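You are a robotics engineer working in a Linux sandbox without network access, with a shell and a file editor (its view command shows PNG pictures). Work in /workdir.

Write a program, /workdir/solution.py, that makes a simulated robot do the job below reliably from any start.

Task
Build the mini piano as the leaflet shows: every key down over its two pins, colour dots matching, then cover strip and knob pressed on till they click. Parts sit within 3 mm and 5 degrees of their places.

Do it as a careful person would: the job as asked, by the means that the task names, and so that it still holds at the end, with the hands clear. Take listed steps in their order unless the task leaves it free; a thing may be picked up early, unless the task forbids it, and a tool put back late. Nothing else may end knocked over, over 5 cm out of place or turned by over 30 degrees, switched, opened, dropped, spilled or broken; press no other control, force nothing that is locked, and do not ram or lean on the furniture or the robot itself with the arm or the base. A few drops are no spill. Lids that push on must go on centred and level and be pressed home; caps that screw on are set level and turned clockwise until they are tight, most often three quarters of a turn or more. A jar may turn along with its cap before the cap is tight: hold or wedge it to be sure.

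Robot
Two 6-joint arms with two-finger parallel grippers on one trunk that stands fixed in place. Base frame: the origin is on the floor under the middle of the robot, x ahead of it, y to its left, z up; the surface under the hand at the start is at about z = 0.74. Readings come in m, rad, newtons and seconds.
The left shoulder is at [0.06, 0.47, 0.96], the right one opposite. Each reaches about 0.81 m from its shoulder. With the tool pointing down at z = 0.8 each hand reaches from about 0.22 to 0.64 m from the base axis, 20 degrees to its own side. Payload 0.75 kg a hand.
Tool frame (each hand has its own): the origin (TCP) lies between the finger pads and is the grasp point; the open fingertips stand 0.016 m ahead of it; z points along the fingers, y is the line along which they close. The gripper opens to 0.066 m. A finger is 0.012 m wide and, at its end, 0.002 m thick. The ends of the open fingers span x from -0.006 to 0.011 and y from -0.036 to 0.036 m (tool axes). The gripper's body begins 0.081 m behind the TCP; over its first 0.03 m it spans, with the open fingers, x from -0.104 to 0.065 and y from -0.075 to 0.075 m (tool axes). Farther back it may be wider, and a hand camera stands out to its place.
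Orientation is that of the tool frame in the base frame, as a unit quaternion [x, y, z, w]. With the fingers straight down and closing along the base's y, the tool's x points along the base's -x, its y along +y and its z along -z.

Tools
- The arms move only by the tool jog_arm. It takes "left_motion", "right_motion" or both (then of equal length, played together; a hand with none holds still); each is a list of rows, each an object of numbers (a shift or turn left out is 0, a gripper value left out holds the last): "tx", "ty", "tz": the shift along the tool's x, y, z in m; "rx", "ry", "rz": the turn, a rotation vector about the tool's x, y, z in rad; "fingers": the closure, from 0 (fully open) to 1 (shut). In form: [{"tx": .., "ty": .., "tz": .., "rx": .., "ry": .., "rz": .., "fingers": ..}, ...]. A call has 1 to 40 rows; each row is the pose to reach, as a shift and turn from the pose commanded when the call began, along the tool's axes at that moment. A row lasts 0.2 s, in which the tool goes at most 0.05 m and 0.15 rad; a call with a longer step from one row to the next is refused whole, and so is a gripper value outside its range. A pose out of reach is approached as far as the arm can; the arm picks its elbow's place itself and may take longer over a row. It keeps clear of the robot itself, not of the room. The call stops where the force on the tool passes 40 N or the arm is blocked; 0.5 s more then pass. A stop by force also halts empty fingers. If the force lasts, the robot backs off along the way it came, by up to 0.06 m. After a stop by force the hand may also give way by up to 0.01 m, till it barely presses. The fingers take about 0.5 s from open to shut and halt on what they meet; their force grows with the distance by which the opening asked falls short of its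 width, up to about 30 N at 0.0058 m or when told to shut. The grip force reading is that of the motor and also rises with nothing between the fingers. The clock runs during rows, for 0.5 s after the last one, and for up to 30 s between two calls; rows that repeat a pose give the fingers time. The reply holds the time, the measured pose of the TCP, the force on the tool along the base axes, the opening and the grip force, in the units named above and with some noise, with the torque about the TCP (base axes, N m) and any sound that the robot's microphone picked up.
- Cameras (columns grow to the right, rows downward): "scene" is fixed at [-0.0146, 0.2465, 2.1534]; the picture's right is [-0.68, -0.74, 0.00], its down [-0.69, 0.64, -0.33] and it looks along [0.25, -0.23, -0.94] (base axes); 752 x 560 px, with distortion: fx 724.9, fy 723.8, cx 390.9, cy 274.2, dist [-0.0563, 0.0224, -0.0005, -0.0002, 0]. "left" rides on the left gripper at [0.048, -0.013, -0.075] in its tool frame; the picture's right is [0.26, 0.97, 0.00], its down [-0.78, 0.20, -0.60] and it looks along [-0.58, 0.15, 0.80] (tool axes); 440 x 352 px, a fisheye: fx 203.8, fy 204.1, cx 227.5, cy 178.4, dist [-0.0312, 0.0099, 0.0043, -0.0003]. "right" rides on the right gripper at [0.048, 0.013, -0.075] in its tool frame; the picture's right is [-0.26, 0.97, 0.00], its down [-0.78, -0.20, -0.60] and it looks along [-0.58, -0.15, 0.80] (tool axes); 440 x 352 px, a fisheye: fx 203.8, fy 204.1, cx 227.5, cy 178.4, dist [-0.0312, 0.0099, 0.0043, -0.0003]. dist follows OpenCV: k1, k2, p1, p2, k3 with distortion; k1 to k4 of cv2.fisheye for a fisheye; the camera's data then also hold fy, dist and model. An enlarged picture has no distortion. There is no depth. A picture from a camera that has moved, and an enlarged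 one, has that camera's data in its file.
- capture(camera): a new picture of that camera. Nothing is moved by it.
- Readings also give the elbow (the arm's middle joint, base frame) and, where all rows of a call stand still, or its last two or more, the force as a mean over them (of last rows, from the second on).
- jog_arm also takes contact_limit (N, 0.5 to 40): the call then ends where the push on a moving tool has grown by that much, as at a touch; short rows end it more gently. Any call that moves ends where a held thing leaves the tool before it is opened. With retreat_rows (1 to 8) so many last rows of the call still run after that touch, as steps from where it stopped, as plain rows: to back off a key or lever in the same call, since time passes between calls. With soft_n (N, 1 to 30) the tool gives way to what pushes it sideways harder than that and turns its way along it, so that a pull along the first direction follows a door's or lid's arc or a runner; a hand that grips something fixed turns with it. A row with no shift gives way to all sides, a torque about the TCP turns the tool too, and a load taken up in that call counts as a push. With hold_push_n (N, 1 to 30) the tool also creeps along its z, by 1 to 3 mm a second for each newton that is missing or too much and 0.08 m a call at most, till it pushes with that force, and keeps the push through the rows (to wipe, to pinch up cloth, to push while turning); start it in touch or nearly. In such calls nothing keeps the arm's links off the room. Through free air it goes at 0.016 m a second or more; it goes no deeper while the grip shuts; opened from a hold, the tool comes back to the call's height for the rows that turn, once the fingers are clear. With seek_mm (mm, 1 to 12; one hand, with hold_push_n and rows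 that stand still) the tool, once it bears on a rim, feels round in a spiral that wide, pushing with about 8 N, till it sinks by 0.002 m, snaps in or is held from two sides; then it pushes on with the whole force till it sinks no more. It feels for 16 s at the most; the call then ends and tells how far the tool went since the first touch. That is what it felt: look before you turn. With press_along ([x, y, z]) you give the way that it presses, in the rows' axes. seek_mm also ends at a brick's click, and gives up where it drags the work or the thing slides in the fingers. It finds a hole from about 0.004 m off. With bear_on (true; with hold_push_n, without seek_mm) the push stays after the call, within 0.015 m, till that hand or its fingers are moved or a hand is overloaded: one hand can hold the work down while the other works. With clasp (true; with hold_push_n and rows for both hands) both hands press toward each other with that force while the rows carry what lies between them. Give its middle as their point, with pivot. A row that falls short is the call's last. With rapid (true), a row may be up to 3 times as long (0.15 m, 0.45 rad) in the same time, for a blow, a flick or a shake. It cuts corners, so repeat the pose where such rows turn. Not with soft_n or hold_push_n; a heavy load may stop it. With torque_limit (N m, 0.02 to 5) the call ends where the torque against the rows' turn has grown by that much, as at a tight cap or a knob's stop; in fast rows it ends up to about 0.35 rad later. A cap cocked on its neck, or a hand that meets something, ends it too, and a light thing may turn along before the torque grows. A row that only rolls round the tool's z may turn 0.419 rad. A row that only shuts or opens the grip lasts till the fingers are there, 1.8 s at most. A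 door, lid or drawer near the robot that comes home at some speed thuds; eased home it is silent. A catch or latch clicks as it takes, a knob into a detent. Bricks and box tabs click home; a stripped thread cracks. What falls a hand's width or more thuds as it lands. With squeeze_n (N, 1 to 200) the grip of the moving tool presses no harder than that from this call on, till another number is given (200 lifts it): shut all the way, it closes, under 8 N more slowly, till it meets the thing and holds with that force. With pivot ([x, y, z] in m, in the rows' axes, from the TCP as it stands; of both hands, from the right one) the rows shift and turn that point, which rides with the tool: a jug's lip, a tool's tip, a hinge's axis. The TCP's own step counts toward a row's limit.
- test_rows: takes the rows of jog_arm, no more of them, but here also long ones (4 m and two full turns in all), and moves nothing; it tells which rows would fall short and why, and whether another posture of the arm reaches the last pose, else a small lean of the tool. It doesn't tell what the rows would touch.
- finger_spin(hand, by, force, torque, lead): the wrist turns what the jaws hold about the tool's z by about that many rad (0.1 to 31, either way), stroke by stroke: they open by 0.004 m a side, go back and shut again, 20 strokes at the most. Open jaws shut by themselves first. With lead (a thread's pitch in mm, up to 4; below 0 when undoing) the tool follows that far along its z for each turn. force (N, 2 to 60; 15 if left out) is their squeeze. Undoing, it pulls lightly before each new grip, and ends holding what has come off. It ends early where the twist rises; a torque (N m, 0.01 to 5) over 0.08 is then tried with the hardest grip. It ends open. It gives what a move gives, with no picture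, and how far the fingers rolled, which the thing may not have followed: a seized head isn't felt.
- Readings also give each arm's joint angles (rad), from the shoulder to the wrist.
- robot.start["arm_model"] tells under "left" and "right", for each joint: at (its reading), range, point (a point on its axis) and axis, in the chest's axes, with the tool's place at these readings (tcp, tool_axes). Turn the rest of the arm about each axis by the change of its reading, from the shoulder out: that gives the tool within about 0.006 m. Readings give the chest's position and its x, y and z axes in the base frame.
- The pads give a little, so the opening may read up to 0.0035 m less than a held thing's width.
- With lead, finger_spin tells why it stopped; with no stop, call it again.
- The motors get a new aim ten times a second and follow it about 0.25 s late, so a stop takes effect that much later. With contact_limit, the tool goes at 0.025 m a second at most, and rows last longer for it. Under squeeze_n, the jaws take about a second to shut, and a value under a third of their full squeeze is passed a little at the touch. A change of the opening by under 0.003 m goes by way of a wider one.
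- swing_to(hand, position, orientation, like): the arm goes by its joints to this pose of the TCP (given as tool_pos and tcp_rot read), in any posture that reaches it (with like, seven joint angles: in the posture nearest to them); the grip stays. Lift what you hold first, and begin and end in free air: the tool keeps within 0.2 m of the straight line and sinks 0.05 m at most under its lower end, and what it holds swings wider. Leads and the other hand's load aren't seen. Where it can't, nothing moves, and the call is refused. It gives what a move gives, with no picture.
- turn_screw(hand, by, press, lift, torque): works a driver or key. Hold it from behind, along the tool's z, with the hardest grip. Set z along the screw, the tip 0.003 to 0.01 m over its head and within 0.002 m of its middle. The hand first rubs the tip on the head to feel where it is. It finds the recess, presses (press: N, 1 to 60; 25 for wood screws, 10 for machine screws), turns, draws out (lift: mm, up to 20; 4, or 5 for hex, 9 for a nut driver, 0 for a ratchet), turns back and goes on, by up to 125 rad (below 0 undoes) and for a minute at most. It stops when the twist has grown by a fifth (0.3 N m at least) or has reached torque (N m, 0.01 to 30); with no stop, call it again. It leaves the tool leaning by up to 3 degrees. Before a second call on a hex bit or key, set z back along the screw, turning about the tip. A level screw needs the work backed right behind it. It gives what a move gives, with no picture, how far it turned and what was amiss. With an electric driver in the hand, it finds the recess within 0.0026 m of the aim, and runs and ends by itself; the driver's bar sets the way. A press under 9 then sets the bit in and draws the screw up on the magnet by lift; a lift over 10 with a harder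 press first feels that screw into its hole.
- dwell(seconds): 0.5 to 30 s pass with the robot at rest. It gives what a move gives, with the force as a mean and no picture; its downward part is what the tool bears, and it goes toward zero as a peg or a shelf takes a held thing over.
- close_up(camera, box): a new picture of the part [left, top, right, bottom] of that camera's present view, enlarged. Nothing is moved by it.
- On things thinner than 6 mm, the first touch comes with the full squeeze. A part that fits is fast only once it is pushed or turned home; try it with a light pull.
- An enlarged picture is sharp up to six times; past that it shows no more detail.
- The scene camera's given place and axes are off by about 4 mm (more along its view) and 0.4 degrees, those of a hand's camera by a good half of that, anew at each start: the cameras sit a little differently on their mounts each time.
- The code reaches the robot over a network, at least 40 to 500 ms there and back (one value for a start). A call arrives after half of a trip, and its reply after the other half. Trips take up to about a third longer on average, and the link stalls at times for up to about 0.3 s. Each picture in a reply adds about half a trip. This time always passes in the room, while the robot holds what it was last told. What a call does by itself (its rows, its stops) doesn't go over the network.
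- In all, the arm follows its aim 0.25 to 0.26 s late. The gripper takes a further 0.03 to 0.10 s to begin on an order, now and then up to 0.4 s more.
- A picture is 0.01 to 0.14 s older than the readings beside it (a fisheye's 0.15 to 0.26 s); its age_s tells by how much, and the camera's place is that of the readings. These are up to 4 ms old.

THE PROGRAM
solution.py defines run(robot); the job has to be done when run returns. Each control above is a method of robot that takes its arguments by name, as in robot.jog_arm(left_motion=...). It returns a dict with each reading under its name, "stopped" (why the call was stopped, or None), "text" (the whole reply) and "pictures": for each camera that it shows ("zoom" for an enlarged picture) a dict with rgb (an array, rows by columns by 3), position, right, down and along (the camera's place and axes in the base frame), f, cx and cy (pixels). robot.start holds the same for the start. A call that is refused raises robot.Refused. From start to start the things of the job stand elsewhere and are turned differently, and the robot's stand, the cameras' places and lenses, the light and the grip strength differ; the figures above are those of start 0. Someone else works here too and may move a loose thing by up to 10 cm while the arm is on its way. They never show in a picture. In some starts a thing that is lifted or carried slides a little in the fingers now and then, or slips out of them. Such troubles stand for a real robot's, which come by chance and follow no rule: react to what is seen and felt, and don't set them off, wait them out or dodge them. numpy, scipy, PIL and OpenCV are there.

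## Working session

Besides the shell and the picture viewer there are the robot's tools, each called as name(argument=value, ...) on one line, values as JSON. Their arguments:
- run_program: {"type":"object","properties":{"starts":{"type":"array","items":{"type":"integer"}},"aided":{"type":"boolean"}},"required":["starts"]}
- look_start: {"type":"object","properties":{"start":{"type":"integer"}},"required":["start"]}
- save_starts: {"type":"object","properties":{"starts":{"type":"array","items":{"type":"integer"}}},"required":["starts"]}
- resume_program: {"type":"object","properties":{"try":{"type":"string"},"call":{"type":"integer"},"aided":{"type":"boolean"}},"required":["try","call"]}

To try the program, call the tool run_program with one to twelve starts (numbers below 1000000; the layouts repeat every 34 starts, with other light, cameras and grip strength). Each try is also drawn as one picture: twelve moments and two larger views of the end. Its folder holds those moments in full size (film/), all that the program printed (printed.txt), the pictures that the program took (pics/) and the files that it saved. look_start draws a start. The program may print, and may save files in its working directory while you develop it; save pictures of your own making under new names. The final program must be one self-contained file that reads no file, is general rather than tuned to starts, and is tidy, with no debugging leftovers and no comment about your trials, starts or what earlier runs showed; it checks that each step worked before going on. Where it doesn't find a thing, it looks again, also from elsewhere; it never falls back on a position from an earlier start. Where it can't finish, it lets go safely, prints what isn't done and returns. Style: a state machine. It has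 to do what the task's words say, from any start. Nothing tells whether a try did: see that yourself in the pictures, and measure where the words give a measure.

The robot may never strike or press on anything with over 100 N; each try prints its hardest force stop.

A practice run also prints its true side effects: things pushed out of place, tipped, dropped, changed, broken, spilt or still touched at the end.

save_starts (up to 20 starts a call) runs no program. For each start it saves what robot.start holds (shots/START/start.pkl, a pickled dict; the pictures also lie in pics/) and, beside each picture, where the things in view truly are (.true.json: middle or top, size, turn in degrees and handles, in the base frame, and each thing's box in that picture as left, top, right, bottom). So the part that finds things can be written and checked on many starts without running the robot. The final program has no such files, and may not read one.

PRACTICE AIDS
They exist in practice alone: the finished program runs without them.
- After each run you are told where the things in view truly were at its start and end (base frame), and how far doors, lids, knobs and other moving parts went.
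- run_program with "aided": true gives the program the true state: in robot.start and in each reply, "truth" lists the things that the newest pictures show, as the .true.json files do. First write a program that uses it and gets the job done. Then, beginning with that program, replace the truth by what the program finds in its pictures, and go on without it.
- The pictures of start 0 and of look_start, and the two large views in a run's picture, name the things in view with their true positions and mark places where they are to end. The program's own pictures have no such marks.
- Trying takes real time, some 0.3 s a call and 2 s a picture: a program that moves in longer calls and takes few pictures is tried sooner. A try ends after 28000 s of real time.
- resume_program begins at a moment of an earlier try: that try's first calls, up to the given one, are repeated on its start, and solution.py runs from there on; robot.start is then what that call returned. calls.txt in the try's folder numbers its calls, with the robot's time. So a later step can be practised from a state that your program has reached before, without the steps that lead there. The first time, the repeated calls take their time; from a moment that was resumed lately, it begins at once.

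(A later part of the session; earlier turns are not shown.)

```bash
cd /workdir && cat src/40_tracker.py src/45_finder.py src/50_arm.py
```

```text
# ---------------------------------------------------------------- fitting outlines to a picture

def hidden(points, eye, solids):
    ray = unit(eye - points)
    points = points + 1.2 * MM * ray
    length = np.linalg.norm(eye - points, axis=1)
    blocked = np.zeros(len(points), bool)
    for planes in solids:
        rate = ray @ planes[:, :3].T + 1e-12
        reach = -(points @ planes[:, :3].T + planes[:, 3]) / rate
        blocked |= np.where(rate < 0, reach, 0).max(1).clip(0) < np.where(rate > 0, reach, 9).min(1).clip(0, length)
    return blocked


def seen_edges(view, shape, T, covers=()):
    """The edges in sight with the thing at T in the camera: the edges, their points, and outward steps."""
    edges, eye = shape.edges, inverse(T)[:3, 3]
    ray = unit(eye - edges['point'])
    outward = unit(np.cross(edges['along'], ray))
    points = edges['point'] + edges['radius'][:, None] * outward
    facing = lambda name: (edges[name] * ray).sum(1)
    keep = ((facing('face') > edges['least']) | ~edges['face'].any(1)) & (facing('beyond') < 0.04)
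    keep &= (np.abs(facing('along')) < 0.93) & view.shows(view.pixels(apply(T, points)))
    edges, points, outward = edges[keep], points[keep], outward[keep]
    keep = ~hidden(points + 0.4 * MM * outward, eye, shape.solids)
    for side in (2, -2):
        inside = apply(T, points + side * outward * np.linalg.norm(eye - points, axis=1)[:, None] / view.f[0])
        keep &= ~hidden(inside, np.zeros(3), covers)
    return edges[keep], points[keep], outward[keep]


def edge_pixels(view, T, edges, points, outward):
    """Pixels of edge points, and the outward normals there."""
    uv = view.pixels(apply(T, points))
    normal = unit(view.pixels(apply(T, points + 1e-4 * edges['along'])) - uv)[:, ::-1] * (-1, 1)
    side = ((view.pixels(apply(T, points + 1e-4 * outward)) - uv) * normal).sum(1)
    return uv, normal * np.sign(side)[:, None]


def weigh(change, colour):
    return np.where(colour.any(-1), (change * colour).sum(-1), 0.6 * np.linalg.norm(change, axis=-1))


def find_edges(view, uv, normal, colour, reach):
    """Offsets along the normals to the best step of the right colour, and how clear each is."""
    steps = np.arange(-2 * int(reach + 2), 2 * int(reach + 2) + 1) * 0.5
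    strip = sample(view.smooth, uv[:, None] + normal[:, None] * steps[:, None])
    drop, level = weigh(strip[:, :-4] - strip[:, 4:], colour[:, None]), strip.max(2)
    contrast = (drop / (level[:, :-4] / 2 + level[:, 4:] / 2 + 12))[:, 1:-1]
    contrast = contrast * ((drop[:, 1:-1] >= drop[:, :-2]) & (drop[:, 1:-1] > drop[:, 2:]))
    steps = steps[3:-3]
    best = (np.minimum(contrast, 0.4) * np.exp(-(steps / reach) ** 2)).argmax(1)
    row = np.arange(len(best))
    a, b, c = (drop[row, best + i] for i in range(3))
    offset = steps[best] + np.clip(0.25 * (a - c) / np.minimum(a - 2 * b + c, -1e-6), -0.5, 0.5)
    return offset, np.clip((contrast[row, best] - 0.04) / 0.12, 0, 1)


class Fit:
    """The pose T of a shape in a camera, refined from `start`.

    It is expected at `guess`, within `spread`: shifts along the shape's axes, then turns about `pivot`.
    `share` is the part of the visible outline that the picture bears out.
    """

    def __init__(self, view, shape, guess, spread, covers=(), pivot=(0, 0, 0), reaches=(4, 2.5, 2), start=None):
        to_pivot = np.eye(6)
        to_pivot[:3, 3:] = np.cross(np.eye(3), pivot).T
        stiffness = to_pivot.T @ np.diag(np.array(spread, float) ** -2) @ to_pivot
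        self.T = guess if start is None else start
        self.share, self.merit, self.count, self.information = 0.0, 0.0, 0, np.zeros((6, 6))
        for reach in reaches:
            edges, points, outward = seen_edges(view, shape, self.T, covers)
            if len(edges) < 8:
                self.share = self.merit = 0.0
                return
            uv, normal = edge_pixels(view, self.T, edges, points, outward)
            offset, clarity = find_edges(view, uv, normal, edges['colour'], reach)
            J = np.stack([((view.pixels(apply(nudge(self.T, step), points)) - uv) * normal).sum(1)
                          for step in np.eye(6) * 1e-5], 1) / 1e-5
            away, twist = twist_between(guess, self.T), np.zeros(6)
            for scale in (1, 0.6, 0.4, 0.3):
                weight = edges['trust'] * clarity / edges['noise'] ** 2
                weight /= (1 + ((offset - J @ twist) / scale / reach) ** 2) ** 2
                self.information = J.T @ (J * weight[:, None])
                twist = np.linalg.solve(self.information + stiffness, J.T @ (weight * offset) - stiffness @ away)
            self.T = nudge(self.T, twist)
            self.matched = (np.abs(offset - J @ twist) < 1) & (clarity > 0.2)
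            self.uv, self.count = uv + normal * (J @ twist)[:, None], len(edges)
            self.share = np.average(self.matched, weights=edges['trust'])
            self.merit = self.share ** 2 * edges['trust'].sum() * np.exp(-away @ stiffness @ away / 60)


def support(view, shape, T, rival, covers):
    """How many edge points bear out pose T where a rival pose would put them elsewhere."""
    edges, points, outward = seen_edges(view, shape, T, covers)
    if not len(edges):
        return 0
    uv, normal = edge_pixels(view, T, edges, points, outward)
    offset, clarity = find_edges(view, uv, normal, edges['colour'], 2)
    apart = np.abs(((view.pixels(apply(rival, points)) - uv) * normal).sum(1)) > 2
    return np.sum(apart & (np.abs(offset) < 1) & (clarity > 0.3))


def refutes(view, shape, new, old, covers):
    """Whether the picture speaks clearly for the new fit against the old."""
    return support(view, shape, new.T, old.T, covers) > 1.7 * support(view, shape, old.T, new.T, covers) + 5


def likely_poses(view, shape, T, ranges, covers, pivot):
    """Of the poses within `ranges` of T, the few unlike ones whose outline has the most contrast."""
    seen = seen_edges(view, shape, T, covers)
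    if len(seen[0]) < 8 or not np.any(ranges):
        return [T]
    edges, points, outward = (array[::len(array) // 130 + 1] for array in seen)
    uv, normal = edge_pixels(view, T, edges, points, outward)
    pivot = shift(*pivot)
    moved = lambda twists: (T @ pivot @ pose(Rotation.from_rotvec(twists[:, 3:]).as_matrix(), twists[:, :3])
                            @ inverse(pivot))
    travel = np.linalg.norm(view.pixels(apply(moved(np.eye(6) * 1e-4), points)) - uv, axis=-1).mean(1) / 1e-4
    counts = np.array(ranges) * travel / 2.6
    while np.prod(2 * np.ceil(counts) + 1) > 20000:
        counts *= 0.93
    guesses = moved(grid(*[np.arange(-n, n + 1) * limit / max(n, 1) for n, limit in zip(np.ceil(counts), ranges)]))
    scores = []
    for some in np.array_split(guesses.astype(np.float32), len(guesses) // 1000 + 1):
        uv = view.pixels(apply(some, points))
        change = weigh(sample(view.evened, uv - 2 * normal) - sample(view.evened, uv + 2 * normal), edges['colour'])
        scores.append(change.clip(-0.3, 0.3) @ edges['trust'])
    ranked, likely = guesses[np.argsort(-np.concatenate(scores))[:300]], []
    while len(ranked) and len(likely) < 3:
        likely.append(ranked[0])
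        uv = view.pixels(apply(ranked, points))
        ranked = ranked[np.linalg.norm(uv - uv[0], axis=-1).mean(1) > 3.5]
    return likely


def best_of(fits):
    return max(fits, key=lambda fit: fit.merit)


def search(view, shape, T, ranges, spread, covers=(), pivot=None, reaches=(4, 2.5, 2)):
    """The best fit within `ranges` of T: shifts along the shape's axes, then turns about `pivot`."""
    pivot = shape.edges['point'].mean(0) if pivot is None else pivot
    return best_of(Fit(view, shape, T, spread, covers, pivot, reaches, start)
                   for start in likely_poses(view, shape, T, ranges, covers, pivot))
# ---------------------------------------------------------------- finding things on the table

CELL = 2.5 * MM
MAP_CORNER = np.array([0.1, -0.85])
MAP_SIZE = (320, 600)
MAP_XY = MAP_CORNER + CELL * np.moveaxis(np.indices(MAP_SIZE), 0, -1)


def stamp(rectangles, yaw):
    """A kernel that averages over rectangles, given in millimetres, turned by yaw."""
    half = int(max(np.hypot(max(-x0, x1), max(-y0, y1)) for x0, x1, y0, y1 in rectangles) * MM / CELL) + 1
    x, y = np.tensordot(about(2, -yaw)[:2, :2], np.mgrid[-half:half + 1, -half:half + 1] * CELL / MM, 1)
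    inside = lambda v, low, high: np.clip(np.minimum(v - low, high - v) * MM / CELL + 0.5, 0, 1)
    kernel = sum(inside(x, x0, x1) * inside(y, y0, y1) for x0, x1, y0, y1 in rectangles)
    return (kernel / kernel.sum()).astype(np.float32)


def bar_pattern(length, width, gap):
    """A bar, and the four sides of a border round it."""
    x, y = length / 2, width / 2
    return ([(-x, x, -y, y)], [(-x, x, y + gap, y + gap + 7)], [(-x, x, -y - gap - 7, -y - gap)],
            [(x + gap, x + gap + 10, -y, y)], [(-x - gap - 10, -x - gap, -y, y)])


def peaks(feature, pattern, yaws, least, apart):
    """Poses, best first, at which a feature fills the pattern's first region and none of its others."""
    best, heading = np.zeros(MAP_SIZE, np.float32), np.zeros(MAP_SIZE)
    for yaw in yaws:
        inside, *around = (cv2.filter2D(feature, -1, stamp(region, yaw)) for region in pattern)
        score = inside - np.max(around, 0) / 2 - np.mean(around, 0)
        heading[score > best] = yaw
        best = np.maximum(best, score)
    while best.max() > least:
        cell = np.unravel_index(best.argmax(), MAP_SIZE)
        T = upright(*MAP_XY[cell], heading[cell])
        yield T
        best[np.all(np.abs((MAP_XY - T[:2, 3]) @ T[:2, :2]) < np.array(apart) * MM, -1)] = 0


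class TopView:
    """A picture laid out flat at some height, and compared with the table's own colour."""

    def __init__(self, view, camera, height, covers=()):
        points = apply(inverse(camera), np.dstack([MAP_XY, np.full(MAP_SIZE, TABLE_Z + height)]))
        uv = view.pixels(points)
        steep = camera[2, 3] - TABLE_Z > 0.4 * np.linalg.norm(points, axis=-1)
        self.seen = view.shows(uv) & (points[..., 2] > 0) & steep
        self.seen[self.seen] = ~hidden(points[self.seen], np.zeros(3), covers)
        logs = np.log(sample(view.rgb.astype(np.float32), uv) + 8)
        middle = self.seen & (np.abs(MAP_XY - (0.42, -0.15)) < (0.2, 0.45)).all(-1)
        ground = np.median(logs[middle if middle.any() else self.seen], 0)
        for tolerance in (0.3, 0.2, 0.15):
            self.compare(logs - ground)
            weight = (self.seen & (np.abs(self.light) < tolerance) & (self.tint < 0.1))[..., None] + 1e-3
            blurred = cv2.GaussianBlur(np.dstack([np.where(weight > 1, logs, ground) * weight, weight])[::4, ::4],
                                       (0, 0), 5)
            ground = cv2.resize(blurred[..., :3] / blurred[..., 3:], MAP_SIZE[::-1])
        self.compare(logs - ground)
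        self.bare = self.seen & (np.abs(self.light + 0.05) < 0.25) & (self.tint < 0.12)

    def compare(self, change):
        self.light = change.mean(-1)
        self.tint = np.linalg.norm(change - self.light[..., None], axis=-1)
        self.redness = change[..., 0] - change[..., 1:].mean(-1)

    def ramp(self, value, low, high):
        return (np.clip((value - low) / (high - low), 0, 1) * self.seen).astype(np.float32)

    def white(self):
        return self.ramp(self.light, 0.15, 0.45)

    def dark(self):
        return self.ramp(-self.light, 0.08, 0.5) * self.ramp(-self.tint, -0.4, -0.2)

    def red(self):
        return self.ramp(self.redness, 0.3, 0.7)


def read_dot(view, bar):
    """Which key a white bar in the camera is, and where its dot lies along the bar's axes."""
    patch = grid(np.arange(-76, 77, 1.5), np.arange(-13.5, 14, 1.5), [KEY_HEIGHT]) * MM
    rgb = sample(view.smooth, view.pixels(apply(bar, patch))[None])[0]
    rgb /= np.median(rgb[np.argsort(-rgb.min(1))[:300]], 0) + 1
    chroma = rgb - rgb.mean(1, keepdims=True)
    vivid = np.argsort(-np.linalg.norm(chroma, axis=1))[:45]
    colour = np.median(rgb[vivid], 0)
    dots = np.array(list(DOTS.values())) / KEY_WHITE
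    hue = unit(dots - dots.mean(1, keepdims=True)) - unit(colour - colour.mean())
    unlike = np.linalg.norm(hue, axis=1) + 0.5 * np.linalg.norm(dots - colour, axis=1)
    index = unlike.argmin() if np.ptp(colour) > 0.15 else None
    return index, np.median(patch[vivid], 0)
# ---------------------------------------------------------------- arms

JOINTS = [0, 1, 3, 4, 5, 6]
UPPER_ARM = np.array([0.0595, 0.0, 0.3])
FOREARM = np.array([0.0, 0.0, 0.3])
WRIST_TO_TCP = 0.1998
TCP_TO_TIP = shift(0.002, 0.0, 0.016)
FULL_OPENING = 0.066
JOINT_STEP = np.array([0.08, 0.05, 0.06, 0.14, 0.14, 0.14])
JOINT_SCATTER = np.array([1.2, 3.0, 4.0, 2.0, 3.0, 2.5]) * 1e-3
MOST_STALL = 0.016
ROW_NAMES = ('tx', 'ty', 'tz', 'rx', 'ry', 'rz')


def forward(q):
    """TCP poses relative to the shoulder."""
    q = np.moveaxis(np.asarray(q, float), -1, 0)
    upper = about(2, q[0]) @ about(1, q[1])
    fore = upper @ about(1, q[2])
    R = fore @ about(2, q[3]) @ about(1, q[4]) @ about(2, q[5])
    return pose(R, upper @ UPPER_ARM + fore @ FOREARM + R[..., 2] * WRIST_TO_TCP)


def backward(T):
    """Elbow-up joint angles for TCP poses relative to the shoulder; nan out of reach."""
    x, y, z = np.moveaxis(T[..., :3, 3] - T[..., :3, 2] * WRIST_TO_TCP, -1, 0)
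    a, b, crank = np.linalg.norm(UPPER_ARM), FOREARM[2], np.arctan2(UPPER_ARM[0], UPPER_ARM[2])
    with np.errstate(invalid='ignore'):
        bend = np.arccos((x * x + y * y + z * z - a * a - b * b) / (2 * a * b))
    q0 = np.arctan2(y, x)
    q1 = np.arctan2(np.hypot(x, y), z) - np.arctan2(b * np.sin(bend), a + b * np.cos(bend)) - crank
    q2 = bend + crank
    W = about(1, -q1 - q2) @ about(2, -q0) @ T[..., :3, :3]
    return np.stack([q0, q1, q2, np.arctan2(W[..., 1, 2], W[..., 0, 2]),
                     np.arccos(np.clip(W[..., 2, 2], -1, 1)),
                     np.arctan2(W[..., 2, 1], -W[..., 2, 0])], -1)


def route(start, end, pace):
    """Postures, one a row, that take the TCP round the shoulder at an even rate of climb."""
    def at(share):
        q = start + (end - start) * share[:, None]
        T = forward(q)
        polar = np.array([(np.hypot(x, y), np.arctan2(y, x), z) for x, y, z in forward([start, end])[:, :3, 3]])
        radius, angle, z = (polar[0] + (polar[1] - polar[0]) * share[:, None]).T
        T[:, :3, 3] = np.c_[radius * np.cos(angle), radius * np.sin(angle), z]
        change = wrap(backward(T) - q)
        return q + change if np.all(np.abs(change) < 0.6) else q

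    share = np.linspace(0, 1, 17)
    q = at(share)
    T = forward(q)
    steps = np.array([twist_between(a, b) for a, b in zip(T, T[1:])])
    rows = np.max([np.abs(np.diff(q, axis=0) / JOINT_STEP).max(1),
                   np.linalg.norm(steps[:, :3], axis=1) / pace,
                   np.linalg.norm(steps[:, 3:], axis=1) / 0.12], 0)
    rows = np.r_[0, np.cumsum(rows + 1e-9)]
    count = int(rows[-1]) + 2
    ease = np.minimum(1, 0.55 * np.minimum(np.arange(1, count + 1), np.arange(count, 0, -1)))
    return at(np.interp(np.r_[0, np.cumsum(ease)] / ease.sum() * rows[-1], rows, share))


def joint_play(q):
    """Sag of the soft joints under gravity, and half the width of their dead band."""
    reach = np.hypot(*forward(q)[:2, 3])
    fore = reach - (about(1, q[1]) @ UPPER_ARM)[0]
    sag = np.array([0, 2 + 44 * reach, 13 - 28 * fore, 0, 0, 0])
    band = np.array([2.4, 9 + 24 * reach, 1 + 28 * fore, 3, 4.5, 4.5])
    return sag * 1e-3, band * 1e-3


class Arm:
    """One arm. Its poses are those of the point between the fingertips.

    `errors` holds what the readings are off by: six joint angles and the shoulder's place.
    """

    def __init__(self, robot, side):
        self.robot, self.side = robot, side
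        model = robot.start['arm_model'][side]
        mirror = np.sign(model['axis'][0][2])
        self.signs = np.array([mirror, 1, 1, mirror, 1, mirror])
        chest = pose(np.array(robot.start['chest axes']).T, robot.start['chest position'])
        self.shoulder = chest @ shift(*model['point'][1])
        self.limits = np.array(model['range'])[JOINTS]
        tcp = self.shoulder @ forward(np.array(model['at'])[JOINTS] * self.signs)
        self.mount = inverse(tcp @ TCP_TO_TIP) @ View(robot.start['pictures'][side]).T
        self.errors = np.zeros(9)
        self.doubt = np.diag([0.025, 0.02, 0.02, 0.05, 0.04, 0.05, 0.008, 0.008, 0.004]) ** 2
        self.extra_lag, self.stall = np.zeros((3, 6)), np.zeros(6)
        self.read(robot.start)
        self.command, self.command_known = self.q.copy(), False
        self.calibrated = self.clicked = False

    def read(self, reply):
        self.reply = reply
        self.q = np.array(reply[self.side + '_joint angles'])[JOINTS] * self.signs
        self.opening = reply[self.side + '_grip_width']

    def tip(self, q=None, errors=None):
        q = self.q if q is None else q
        errors = self.errors if errors is None else errors
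        return shift(*errors[6:]) @ self.shoulder @ forward(q + errors[:6]) @ TCP_TO_TIP

    def camera(self):
        return self.tip() @ self.mount

    def solve(self, T):
        base = shift(*self.errors[6:]) @ self.shoulder
        return wrap(backward(inverse(base) @ T @ inverse(TCP_TO_TIP)) - self.errors[:6])

    def allows(self, q, reserve=0.0):
        """Whether postures keep off the joints' ends, the straight elbow and the straight wrist."""
        margin = reserve * np.array([0.03, 0.015, 0.06, 0.03, 0.04, 0.06])
        low = np.maximum(self.limits[:, 0] + 0.01, [-1.6, -9, 0.36, -1.7, 0.2, -9])
        high = np.minimum(self.limits[:, 1] - 0.01, [1.6, 9, 2.8, 1.7, 9, 9])
        return np.all((q > low + margin) & (q < high - margin), -1)

    def look(self):
        return View(self.robot.capture(camera=self.side)['pictures'][self.side])

    def finger_solids(self):
        return finger_shape(self.opening).solids_at(inverse(self.mount))

    def link_solids(self):
        """Solids that hold the whole arm."""
        upper = about(2, self.q[0]) @ about(1, self.q[1])
        elbow, tip = upper @ UPPER_ARM, inverse(self.shoulder) @ self.tip()
        wrist, cube = apply(tip, (0, 0, -0.21)), grid(*[(-0.055, 0.055)] * 3)
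        shape = Shape()
        for a, b in ((-0.12 * UP, 0 * UP), (0 * UP, elbow), (elbow, wrist)):
            shape.solid(np.r_[a + cube, b + cube] / MM)
        shape.solid(apply(tip, hand_points(FULL_OPENING) * 1.1) / MM)
        return shape.solids_at(self.shoulder)

    def find_fingertips(self, view):
        """Corrects the camera's place on the hand."""
        fit = Fit(view, fingertip_shape(self.opening), inverse(self.mount), [0.004] * 3 + [0.002] * 3,
                  reaches=(9, 6, 4, 2.5, 2))
        if fit.share > 0.5:
            self.mount = inverse(fit.T)
        return fit.share > 0.5

    def calibrate(self, fit, true_pose, slack=(0.001, 0.001, 0.001, 0.004, 0.004, 0.004)):
        """Corrects `errors` by a fit of something whose pose is known to within `slack`."""
        noise = np.linalg.inv(fit.information + np.eye(6)) + np.diag(slack) ** 2
        miss = lambda errors: twist_between(true_pose, self.tip(errors=errors) @ self.mount @ fit.T)
        errors = self.errors
        for _ in range(3):
            J = np.stack([miss(errors + step) - miss(errors - step) for step in np.eye(9) * 1e-4], 1) / 2e-4
            gain = self.doubt @ J.T @ np.linalg.inv(J @ self.doubt @ J.T + noise)
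            errors = self.errors - gain @ (miss(errors) + J @ (self.errors - errors))
        self.errors, self.doubt = errors, self.doubt - gain @ J @ self.doubt

    def send(self, commands, opening=None, **options):
        """Plays joint commands, one a row."""
        for first in range(0, len(commands), 40):
            some, origin = commands[first:first + 40], forward(self.command)
            rows = [dict(zip(ROW_NAMES, twist_between(origin, T).tolist())) for T in forward(some)]
            if opening is not None:
                rows[0]['fingers'] = float(np.clip(1 - opening / FULL_OPENING, 0, 1))
            self.read(self.robot.jog_arm(**{self.side + '_motion': rows}, **options))
            self.command = np.array(some[-1])
            self.clicked |= 'snap' in self.reply['text']
            if self.reply['stopped'] or 'short by' in self.reply['text']:
                self.command, self.command_known = self.q.copy(), False
                raise Trouble('the %s arm was stopped: %s' % (self.side, self.reply['stopped'] or 'out of reach'))

    def set_fingers(self, opening, **options):
        self.send([self.command], opening, **options)

    def settle_command(self):
        """An absolute order, in free air, after which the commanded pose is known."""
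        q = self.q - joint_play(self.q)[0]
        T = self.shoulder @ forward(q)
        self.read(self.robot.swing_to(hand=self.side, position=T[:3, 3].tolist(),
                                      orientation=Rotation.from_matrix(T[:3, :3]).as_quat().tolist(),
                                      like=np.insert(q * self.signs, 2, 0).tolist()))
        self.command, self.command_known = q, not self.reply['stopped']

    def move_joints(self, goal, pace=0.04, exact=True, free=True, insist=False, opening=None):
        """Moves with each joint's command led by its sag and dead band, and ends inside the band.

        In `free` air, what it misses the goal by is learnt for the next moves.
        To `insist` is to lead a joint further by what it has just stalled short.
        """
        if free and not self.command_known:
            self.settle_command()
        path = route(self.q, goal, pace)
        ways = np.sign(np.gradient(path, axis=0)).astype(int) * (np.ptp(path, axis=0) > 0.8e-3)
        lead = insist * self.stall * (np.sign(self.stall) == ways[-1]) * np.exp(-np.abs(goal - self.q) / 0.06)
        joints, commands = np.arange(6), []
        for q, way in zip(path, ways):
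            sag, band = joint_play(q)
            commands.append(q - sag + way * band - self.extra_lag[way, joints] + lead)
        if exact:
            commands += [commands[-1]] * 2 + [goal - sag - self.extra_lag[0]]
        self.send(commands, opening)
        short = (goal - self.q) * way
        stall = way * np.clip(np.abs(lead) + np.maximum(0.35 * short, short - 2.5e-3), 0, MOST_STALL)
        self.stall = np.where(way == 0, self.stall, stall)
        if exact and free:
            moved = (np.abs(goal - path[0]) > 3e-3) & (way != 0)
            miss = np.clip(self.q - goal - lead, -8e-3, 8e-3) * moved
            self.extra_lag += 0.15 * miss
            self.extra_lag[way, joints] += 0.2 * miss

    def posture(self, T):
        q = self.solve(T)
        if not self.allows(q):
            raise Trouble('a pose is out of the %s arm\'s reach' % self.side)
        return q

    def move(self, T, **how):
        self.move_joints(self.posture(T), **how)

    def trim(self, T, points, **how):
        """Brings points of the hand to where T has them by few joints, as each that moves adds scatter."""
        goal = self.posture(T)
        place = lambda tip: np.r_[(apply(tip, points) * (1, 1, 0.4)).ravel() / np.sqrt(len(points)),
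                                  0.025 * twist_between(T, tip)[3:]]
        J = np.stack([place(self.tip(goal + step)) - place(T) for step in np.eye(6) * 1e-4], 1) / 1e-4
        choices = []
        for moving in grid(*[(False, True)] * 6):
            off = (self.q - goal) * ~moving
            off[moving] = -np.linalg.pinv(J[:, moving]) @ J @ off
            choices.append((np.sum((J @ off) ** 2) + np.sum((J * JOINT_SCATTER * moving) ** 2) / 2, off))
        q = goal + min(choices, key=lambda choice: choice[0])[1]
        self.move_joints(q if self.allows(q) else goal, **how)

    def raised(self, q, height):
        """A posture that much higher, drawn in toward the shoulder as far as that takes."""
        T = self.tip(q)
        inward = unit((self.shoulder[:3, 3] - T[:3, 3]) * (1, 1, 0))
        for back in (0, 0.15, 0.4, 1):
            higher = self.solve(shift(*(UP + back * inward) * height) @ T)
            if self.allows(higher) and np.abs(higher - q).max() < 1:
                return higher
        return q - (0, height / 0.45, 0, 0, 0, 0)
```

```bash
cd /workdir && cat src/55_bench.py src/60_planner.py src/65_survey.py src/70_moves.py
```

```text
# ---------------------------------------------------------------- the table and what is in the way

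FRAME_MIDDLE = np.array([-56.5, 15.0, 20.0]) * MM
FRAME_BLOCKS = [(-137, 24, -112, 142, 0, 26), (-137, 24, 95, 142, 0, 46), (-137, 24, -112, -95, 0, 46),
                (-106, 24, -96, 96, 0, 36), (-3, 3, -96, 96, 0, 42), (1, 7, 101, 107, 0, 56),
                (1, 7, -107, -101, 0, 56), (-92, -86, 116, 122, 0, 57)]
BASE_PLATE_X, BASE_PLATE_HEIGHT = 0.178, 0.07
FINGER_POINTS = np.array([(x * (5 + 0.33 * up), side * (0.01 + out * (2 + 0.48 * up)), -up)
                          for up in (0, 8, 18, 32, 45, 56, 66) for x in (-1, 0, 1)
                          for side in (-1, 1) for out in (0, 1) if out or up < 40]) * MM
BODY_POINTS = np.array([(x, y, -90) for x in (-25, 30) for y in (-75, -38, 0, 38, 75)]
                       + [(x, y, z) for x, z in ((60, -88), (-60, -105), (-105, -110), (-119, -137), (-79, -162))
                          for y in (-25, 0, 25)] + rectangle(-50, 50, -50, 50, -200)) * MM


def hand_points(opening):
    """Points on the outside of the hand, from between its fingertips."""
    return np.r_[FINGER_POINTS + np.sign(FINGER_POINTS) * (0, opening / 2, 0), BODY_POINTS]


def spread_out(T, points):
    """The x, y and z of many points at many poses."""
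    rows = np.moveaxis(T[..., :3, :], -2, 0)
    flat = rows.reshape(-1, 4).astype(np.float32) @ np.c_[points, np.ones(len(points))].T.astype(np.float32)
    return flat.reshape(rows.shape[:-1] + (len(points),))


def cells(x, y):
    return tuple(np.clip((value - float(corner)) / CELL + 0.5, 0, size - 1).astype(np.int32)
                 for value, corner, size in zip((x, y), MAP_CORNER, MAP_SIZE))


def footprint(corners):
    mask = np.zeros(MAP_SIZE, np.uint8)
    cv2.fillConvexPoly(mask, cv2.convexHull(np.stack(cells(*corners.T[:2])[::-1], -1)), 1)
    return mask > 0


def disc(width):
    return cv2.getStructuringElement(cv2.MORPH_ELLIPSE, (round(width / CELL) | 1,) * 2)


def grown(image, by):
    return cv2.dilate(image.astype(np.float32), disc(2 * by))


def clearance(heights, T, points):
    """How far the lowest of the points, at each pose, stays over a map of heights."""
    batches = (spread_out(some, points) for some in np.array_split(T.reshape(-1, 4, 4), len(T) // 4000 + 1))
    return np.concatenate([(z - heights[cells(x, y)]).min(-1) for x, y, z in batches]) - TABLE_Z


class Bench:
    """What is known of the table: the frame, the parts, what else stands up, and where it is bare."""

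    def __init__(self):
        self.parts = make_parts()
        self.frame, self.empty_frame = None, frame_shape()
        self.fixed = np.where(MAP_XY[..., 0] < BASE_PLATE_X - 5 * MM, BASE_PLATE_HEIGHT, 0.0)
        self.seen, self.bare = np.zeros(MAP_SIZE, bool), np.zeros(MAP_SIZE, bool)
        self.false_spots = []

    def frame_corners(self):
        return apply(self.frame, np.array(sum(box(*FRAME_BLOCKS[0]), [])) * MM)

    def piano(self, without=None):
        """The frame's shape with the parts fitted so far."""
        shape = self.empty_frame
        for part in self.parts:
            if part.placed and part is not without:
                shape = shape.join(part.shape, part.seat, 0.3)
        return shape

    def missing(self):
        return [part for part in self.parts if not part.placed]

    def unfound(self):
        return [part for part in self.missing() if part.pose is None]

    def due(self):
        """The parts of the leaflet's next step."""
        return [part for part in self.missing() if part.step == self.missing()[0].step]

    def heights(self, without=None, frame=True, margin=2.5 * MM):
        things = [apply(part.pose, part.corners) for part in self.missing()
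                  if part is not without and part.pose is not None]
        if frame and self.frame is not None:
            things += [apply(self.frame, np.array(sum(box(*block), [])) * MM) for block in FRAME_BLOCKS]
            things += [apply(self.frame @ part.seat, part.corners) for part in self.parts if part.placed]
        heights = self.fixed.copy()
        for corners in things:
            np.maximum(heights, corners[:, 2].max() - TABLE_Z, out=heights, where=footprint(corners))
        return grown(heights, margin)
# ---------------------------------------------------------------- choosing arms, grips and spots

HOVER = 0.06
RELAY_COST, DETOUR_COST = 3.0, 7.0


def meets_base(arm, q):
    """Whether the robot would refuse postures: it keeps the open hand off its base plate."""
    T = arm.shoulder @ forward(q) @ TCP_TO_TIP
    near = T[..., 0, 3] < BASE_PLATE_X + 0.16
    points = hand_points(FULL_OPENING)
    x, _, z = spread_out(T[near], points)
    needed = np.where(points[:, 0] < -0.1, 31 * MM, 3 * MM)
    near[near] = np.any(np.maximum(x - BASE_PLATE_X, z - TABLE_Z - BASE_PLATE_HEIGHT) < needed, -1)
    return near


def strain(arm, T):
    """How awkward it is for an arm to come down to poses; infinite where it cannot."""
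    cost = np.full(T.shape[:-2], np.inf)
    wrist = T[..., :3, 3] - T[..., :3, 2] * (WRIST_TO_TCP + TCP_TO_TIP[2, 3])
    near = np.linalg.norm(wrist - arm.shoulder[:3, 3], axis=-1) < 0.63
    low, high = arm.solve(T[near]), arm.solve(shift(z=HOVER) @ T[near])
    able = arm.allows(low, 1) & arm.allows(high, 1)
    able[able] = ~meets_base(arm, low[able])
    over = lambda value, easy, span: np.maximum(0, (value - easy) / span) ** 2
    cost[near] = np.where(able, over(-high[:, 2], -0.95, 0.4) + over(-low[:, 4], -0.55, 0.3)
                          + over(np.abs(low[:, 5]), 2.75, 0.25), np.inf)
    return cost


def grip_costs(arm, part, where, grips, heights):
    """For each of the part's poses and each grip: the least cost over its symmetries, and the tip's pose."""
    T = where[..., None, None, :, :] @ (part.turns @ grips['tip'][:, None])
    cost = strain(arm, T) + grips['cost'][:, None]
    for opening in np.unique(grips['opening']):
        able = np.isfinite(cost) & (grips['opening'] == opening)[:, None]
        room = clearance(heights, T[able], hand_points(opening))
        cost[able] += np.where(room > 1 * MM, np.maximum(0, 1 - room / (4 * MM)), np.inf)
    best = cost.argmin(-1)[..., None]
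    return np.take_along_axis(cost, best, -1)[..., 0], np.take_along_axis(T, best[..., None, None], -3)[..., 0, :, :]


class Plan:
    """An arm brings a part from `source` to `goal`. The `way` is 'seat', 'relay' or 'drag'."""

    def __init__(self, cost, way, arm, part, grip, take, put):
        self.cost, self.way, self.arm, self.part = cost, way, arm, part
        self.grip, self.opening = grip['tip'].copy(), grip['opening']
        self.source, self.goal = take @ inverse(self.grip), put @ inverse(self.grip)


def seat_costs(bench, arm, part, grips):
    cost, T = grip_costs(arm, part, bench.frame @ part.seat, grips, bench.heights(part, frame=False))
    poor_view = isinstance(part, BlackKey) & (grips['tip'][:, 0, 0] < 0)
    return 2 * cost - grips['cost'] + 0.7 * poor_view, T


def direct_plans(bench, arms, part):
    for arm in arms:
        take_cost, take = grip_costs(arm, part, part.pose, part.grips, bench.heights(part))
        put_cost, put = seat_costs(bench, arm, part, part.grips)
        best = np.argmin(take_cost + put_cost)
        yield Plan(take_cost[best] + put_cost[best], 'seat', arm, part, part.grips[best], take[best], put[best])


def spare_room(bench, part, spots):
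    """How much bare table there is round the part at each of the poses."""
    free = bench.bare | (grown(footprint(apply(part.pose, part.corners)), 0.015) > 0)
    free &= bench.heights(part, margin=0) == 0
    room = cv2.distanceTransform(free.astype(np.uint8), cv2.DIST_L2, 5) * CELL
    ends = (part.length - part.width) / 2 + 4 * MM
    axis = part.middle + np.linspace(-ends, ends, 9)[:, None] * (1, 0, 0)
    return room[cells(*spread_out(spots, axis)[:2])].min(-1) - part.width / 2


def onward_costs(bench, arms, part, spots):
    """The cost of getting the part from each of the spots to its seat."""
    heights = bench.heights(part)
    return np.min([(grip_costs(arm, part, spots, part.grips, heights)[0]
                    + np.minimum(seat_costs(bench, arm, part, part.grips)[0], DETOUR_COST)).min(-1)
                   for arm in arms], 0)


class Relay:
    """Free spots on the table from which a part can go on to its seat for less than `most_cost`."""

    def __init__(self, bench, arms, part, most_cost=np.inf):
        self.part, self.heights = part, bench.heights(part)
        x, y = bench.frame[:2, 3]
        yaws = np.arange(24 // len(part.turns)) * np.pi / 12
        spots = upright(*grid(np.arange(0.22, x + 0.17, 0.018), y + np.arange(-0.33, 0.45, 0.018), yaws).T)
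        spots = spots @ shift(*-part.middle[:2])
        room = spare_room(bench, part, spots)
        spots, room = spots[room > 9 * MM], room[room > 9 * MM]
        costs = onward_costs(bench, arms, part, spots)
        worthwhile = costs < most_cost
        self.spots, self.costs = spots[worthwhile], (costs + np.maximum(0, 2 - room / (10 * MM)))[worthwhile]

    def plans(self, arm, grips, take, take_cost):
        """The best plan, if any, for an arm that takes the part with one of the grips."""
        if len(grips) and len(self.spots):
            put_cost, put = grip_costs(arm, self.part, self.spots, grips, self.heights)
            way = np.linalg.norm(put[..., :3, 3] - take[:, :3, 3], axis=-1)
            cost = RELAY_COST + self.costs[:, None] + put_cost - grips['cost'] + take_cost + 2 * way
            spot, grip = np.unravel_index(cost.argmin(), cost.shape)
            yield Plan(cost[spot, grip], 'relay', arm, self.part, grips[grip], take[grip], put[spot, grip])


def relay_plans(bench, arms, part):
    relay = Relay(bench, arms, part, onward_costs(bench, arms, part, part.pose[None])[0] - 1)
    for arm in arms:
        cost, take = grip_costs(arm, part, part.pose, part.spare_grips, relay.heights)
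        kinds = (part.spare_grips['tip'][:, 0, [0, 2, 3]] / (9, 0.4, 0.06) + (0.5, 0, 0)).round()
        order = np.argsort(cost)[:np.isfinite(cost).sum()]
        few = order[np.sort(np.unique(kinds[order], axis=0, return_index=True)[1])[:12]]
        yield from relay.plans(arm, part.spare_grips[few], take[few], cost[few])


def drag_plans(bench, arms, part):
    """Plans that slide a flat part, under the open fingertips, out of a place where it cannot be gripped."""
    y, yaw, lean = grid(np.array([-0.3, 0, 0.3]) * part.width, [-np.pi / 2, np.pi / 2], np.arange(-2, 3) / 4).T
    grips = np.zeros(len(y), GRIP)
    grips['tip'] = hand_down(np.c_[0 * y, y, part.height + 5.2 * MM * np.abs(lean)], yaw, lean)
    grips['opening'], grips['cost'] = FULL_OPENING, np.abs(lean) + 30 * np.abs(y)
    moves = grid(np.arange(-0.08, 0.081, 0.004), np.arange(-0.2, 0.21, 0.025), [-0.16, -0.08, 0, 0.08, 0.16])
    path = upright(*np.moveaxis(np.r_[part.pose[:2, 3], yaw_of(part.pose)] + moves * [[[0.6]], [[1]]], -1, 0))
    free = (spare_room(bench, part, path) > [[0], [5 * MM]]).all(0)
    spots = path[1, free]
    onward = np.max([onward_costs(bench, arms, part, shift(x) @ spots) for x in (-4 * MM, 4 * MM)], 0)
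    onward += np.linalg.norm(moves[free] * (10, 10, 3), axis=1)
    for arm in arms if free.any() else ():
        take_cost, take = grip_costs(arm, part, part.pose, grips, bench.heights(part))
        grip = take_cost.argmin()
        put = spots @ inverse(part.pose) @ take[grip]
        cost = RELAY_COST + 1 + take_cost[grip] + onward + strain(arm, put)
        yield Plan(cost.min(), 'drag', arm, part, grips[grip], take[grip], put[cost.argmin()])


def cheapest(plans):
    return min((plan for plan in plans if np.isfinite(plan.cost)), key=lambda plan: plan.cost, default=None)


def next_plan(bench, arms, parts):
    """A plan for one of the parts; those that can go straight to their seats come first."""
    direct = [list(direct_plans(bench, arms, part)) for part in parts]
    for plan in filter(None, map(cheapest, direct)):
        if plan.cost < RELAY_COST + 1:
            return plan
    for part, plans in zip(parts, direct):
        plans += relay_plans(bench, arms, part)
        if isinstance(part, Cover):
            plans += drag_plans(bench, arms, part)
        if cheapest(plans):
            return cheapest(plans)
    return None
# ---------------------------------------------------------------- taking stock of the table

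HALF_TURNS = np.arange(24) * np.pi / 24
FRAME_PATTERN = ([(-78, 78, 81, 126), (-78, 78, -126, -111), (72, 80, -110, 80)], [(-55, 30, -95, 65)],
                 [(-78, 78, 140, 150), (-78, 78, -150, -140), (94, 104, -120, 120)])
ON_TABLE = (0.01, 0.01, 0.001, 0.004, 0.004, 0.1)
NEAR_TABLE = (0.01, 0.01, 0.004, 0.008, 0.008, 0.1)
SAME, FLIP = np.eye(4), pose(about(2, np.pi))


def level(T):
    return upright(*T[:2, 3], yaw_of(T))


def large_patches(mask, area):
    count, labels, stats, _ = cv2.connectedComponentsWithStats(mask.astype(np.uint8))
    return [labels == i for i in range(1, count) if stats[i, cv2.CC_STAT_AREA] * CELL ** 2 > area]


class Survey:
    """Finds things in one picture. `enlarge`, if given, makes a closer picture of a box of it."""

    def __init__(self, bench, view, camera, covers, enlarge=None):
        self.bench, self.view, self.camera, self.covers, self.enlarge = bench, view, camera, covers, enlarge
        self.top = TopView(view, camera, 15 * MM, covers)

    def closer(self, point):
        """The best picture to be had of a point, and that camera's pose."""
        if self.enlarge is None:
            return self.view, self.camera
        local = apply(inverse(self.camera), point)
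        half = np.array([0.26, 0.195]) * self.view.f[0] / np.linalg.norm(local)
        middle = np.clip(self.view.pixels(local), half, self.view.size - 1 - half)
        view = self.enlarge(np.r_[middle - half, middle + half].round().astype(int).tolist())
        return view, view.T

    def measure(self, view, camera, shape, poses, span=12 * MM):
        """The share and the pose of the best fit near any of the poses."""
        covers = [planes @ inverse(self.camera) @ camera for planes in self.covers]
        spread = ON_TABLE if self.enlarge else NEAR_TABLE
        fit = best_of(search(view, shape, inverse(camera) @ T, (span, span, 0, 0, 0, 0.1), spread, covers)
                      for T in poses)
        in_sight = len(seen_edges(view, shape, fit.T)[0])
        return fit.share * min(1, 1.8 * fit.count / (in_sight + 1)), level(camera @ fit.T)

    def find_frame(self):
        red = TopView(self.view, self.camera, 40 * MM, self.covers).red()
        for spot in islice(peaks(red, FRAME_PATTERN, np.arange(48) * np.pi / 24, 0.25, (100, 100)), 3):
            share, T = self.measure(*self.closer(spot[:3, 3]), self.bench.piano(),
                                    [spot @ shift(*-FRAME_MIDDLE[:2])], 0.015)
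            if share > 0.5:
                self.bench.frame = T
                return True
        return False

    def table(self):
        """The bare table round the frame."""
        wide = cv2.morphologyEx((self.top.bare & (self.bench.fixed == 0)).astype(np.uint8), cv2.MORPH_OPEN, disc(0.015))
        patches = [patch for patch in large_patches(wide, 0.002) if MAP_XY[patch, 0].max() > self.bench.frame[0, 3] - 0.12]
        return np.any(patches + [footprint(self.bench.frame_corners())], 0)

    def map_surroundings(self):
        """Enters the walls to the right and behind, and the leaflets that lean back on the table."""
        top, bench = self.top, self.bench
        table = MAP_XY[self.table()]
        walls = (MAP_XY[..., 1] < table[:, 1].min()) | (MAP_XY[..., 0] > table[:, 0].max())
        bench.fixed = np.maximum(bench.fixed, 1.0 * (walls & top.seen))
        paper = ((top.light > 0.25) & (top.tint < 0.3) & top.seen & ~walls).astype(np.float32)
        for patch in large_patches(cv2.blur(paper, (24, 24)) > 0.42, 0.015):
            sheet = footprint(MAP_XY[patch])
            if not (sheet & footprint(bench.frame_corners())).any():
                behind = np.cumsum(sheet, 0) > 0
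                bench.fixed = np.maximum(bench.fixed, np.minimum(0.26, 1.6 * CELL * np.cumsum(behind, 0)))

    def candidates(self, feature, pattern, yaws, least, apart, most):
        """Likely spots that lie in the open, and not where a part is already known to be."""
        bench = self.bench
        shut = (bench.fixed > BASE_PLATE_HEIGHT) | footprint(bench.frame_corners())
        shut |= np.linalg.norm(MAP_XY - bench.frame[:2, 3], axis=-1) > 0.65
        for part in bench.missing():
            if part.pose is not None:
                shut |= grown(footprint(apply(part.pose, part.corners)), 6 * MM) > 0
        border = grid(np.linspace(-1, 1, 9), (-1, 1), [0]) * (pattern[0][0][1], pattern[1][0][3], 0) * MM
        spots = islice(peaks(feature * ~shut, pattern, yaws, least, apart), 4 * most + 4)
        return islice((spot for spot in spots if self.top.bare[cells(*spread_out(spot, border)[:2])].mean() > 0.35
                       and all(np.hypot(*(point - spot[:3, 3])[:2]) > 0.02 for point in bench.false_spots)), 2 * most + 2)

    def find_white_keys(self, wanted):
        top, found = self.top, []
        feature = np.maximum(top.white() * top.ramp(-top.tint, -0.4, -0.25),
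                             top.ramp(top.tint, 0.2, 0.4) * (1 - top.red()))
        for spot in self.candidates(feature, bar_pattern(126, 11, 14), HALF_TURNS, 0.4, (100, 16), len(wanted)):
            view, camera = self.closer(spot[:3, 3])
            index, dot = read_dot(view, inverse(camera) @ spot)
            for key in [key for key in wanted if key.index == index]:
                T = spot @ shift(*dot[:2]) @ (FLIP if dot[0] > 0 else SAME) @ place_mm(109, -head_offset(index), 0)
                found.append((*self.measure(view, camera, key.shape, [T], 6 * MM), key))
            if sum(share > 0.85 for share, _, _ in found) >= len(wanted):
                break
        for share, T, key in sorted(found, key=lambda item: item[0]):
            if share > 0.55:
                key.pose = T

    def find_alike(self, wanted, feature, pattern, yaws, least, apart, poses, least_share):
        """Gives the best places found to parts of one kind, from left to right."""
        part, found = wanted[0], []
        for spot in self.candidates(feature, pattern, yaws, least, apart, len(wanted)):
            found.append(self.measure(*self.closer(spot[:3, 3]), part.shape,
                                      [spot @ turn @ shift(*-part.middle[:2]) for turn in poses]))
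            if sum(share > 0.8 for share, _ in found) >= len(wanted):
                break
        best = []
        for share, T in sorted(found, key=lambda item: -item[0]):
            if share > least_share and all(np.linalg.norm(apply(T - other, part.middle)) > 0.01 for other in best):
                best.append(T)
        for part, T in zip(wanted, sorted(best[:len(wanted)], key=lambda T: -T[1, 3])):
            part.pose = T

    def find_parts(self):
        top, bench = self.top, self.bench
        if self.enlarge:
            bench.seen |= top.seen
            bench.bare[top.seen] = self.table()[top.seen]
        else:
            bench.bare |= self.table() & top.seen & ~bench.seen
        unfound = lambda kind: [part for part in bench.unfound() if isinstance(part, kind)]
        if unfound(WhiteKey):
            self.find_white_keys(unfound(WhiteKey))
        if unfound(Cover):
            self.find_alike(unfound(Cover), top.red(), bar_pattern(216, 30, 14), HALF_TURNS, 0.3, (150, 40), [SAME], 0.5)
        if unfound(Knob):
            self.find_alike(unfound(Knob), top.white(), bar_pattern(9, 9, 8), [0], 0.3, (20, 20), [SAME], 0.7)
        if unfound(BlackKey):
            self.find_alike(unfound(BlackKey), top.dark(), bar_pattern(88, 12, 14), HALF_TURNS, 0.12, (75, 20),
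                            [SAME, FLIP], 0.7)
# ---------------------------------------------------------------- getting about

LOOK_RAY = np.array([-np.sin(0.26), 0, np.cos(0.26)])
TRAVEL_ROOM = 0.025


def travel(bench, arm, T, load=None, held=None, **how):
    """Takes the hand to T over whatever is on the table, with a part `load` at pose `held` in it."""
    start, goal, points = arm.q, arm.posture(T), hand_points(FULL_OPENING)
    if load is not None:
        points = np.r_[points, apply(held, load.corners), apply(held, (load.corners + load.middle * (1, 0, 0)) / 2)]
    heights = bench.heights(load, margin=0.012)
    room = lambda q: clearance(heights, arm.tip(q), points).min()
    needed = min(TRAVEL_ROOM, room(start), room(goal)) - 4 * MM
    up, down = arm.raised(start, 0.05), arm.raised(goal, 0.05)
    middle = (start + goal) / 2
    middle[1:5] = backward(hand_down((0.36, 0, -0.02), np.pi))[1:5]
    best, most = None, -np.inf
    for stops in ([], [up], [down], [up, down], [up, middle, down]):
        postures = [start] + stops + [goal]
        least = min(room(route(a, b, 0.02)) for a, b in zip(postures, postures[1:]))
        if least > most:
            best, most = stops, least
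        if least > needed:
            break
    for q in best:
        arm.move_joints(q, exact=False, opening=how.get('opening'))
    arm.move_joints(goal, **how)


def viewpoints(bench, arm, point, nearest):
    """Poses from which the hand's camera has a point in plain view, and a cost for each."""
    yaw, lean, distance = grid(np.arange(16) * np.pi / 8, [-0.7, -0.5, -0.3, -0.1, 0.1, 0.3, 0.5],
                               nearest + np.array([0, 0.04, 0.09, 0.15])).T
    T = hand_down((0, 0, 0), yaw, lean)
    T[:, :3, 3] = point - (T[:, :3, :3] @ (arm.mount[:3, 3] + distance[:, None] * LOOK_RAY)[..., None])[..., 0]
    q = arm.solve(T)
    able = arm.allows(q, 3) & (clearance(bench.heights(margin=0.035), T, hand_points(FULL_OPENING)) > 0.05)
    able &= T[:, 0, 3] > BASE_PLATE_X + 0.06
    steepness = -(T[:, :3, :3] @ LOOK_RAY)[:, 2]
    return T, np.where(able, 10 * (distance - nearest) + 3 * (1 - steepness), np.inf)
```

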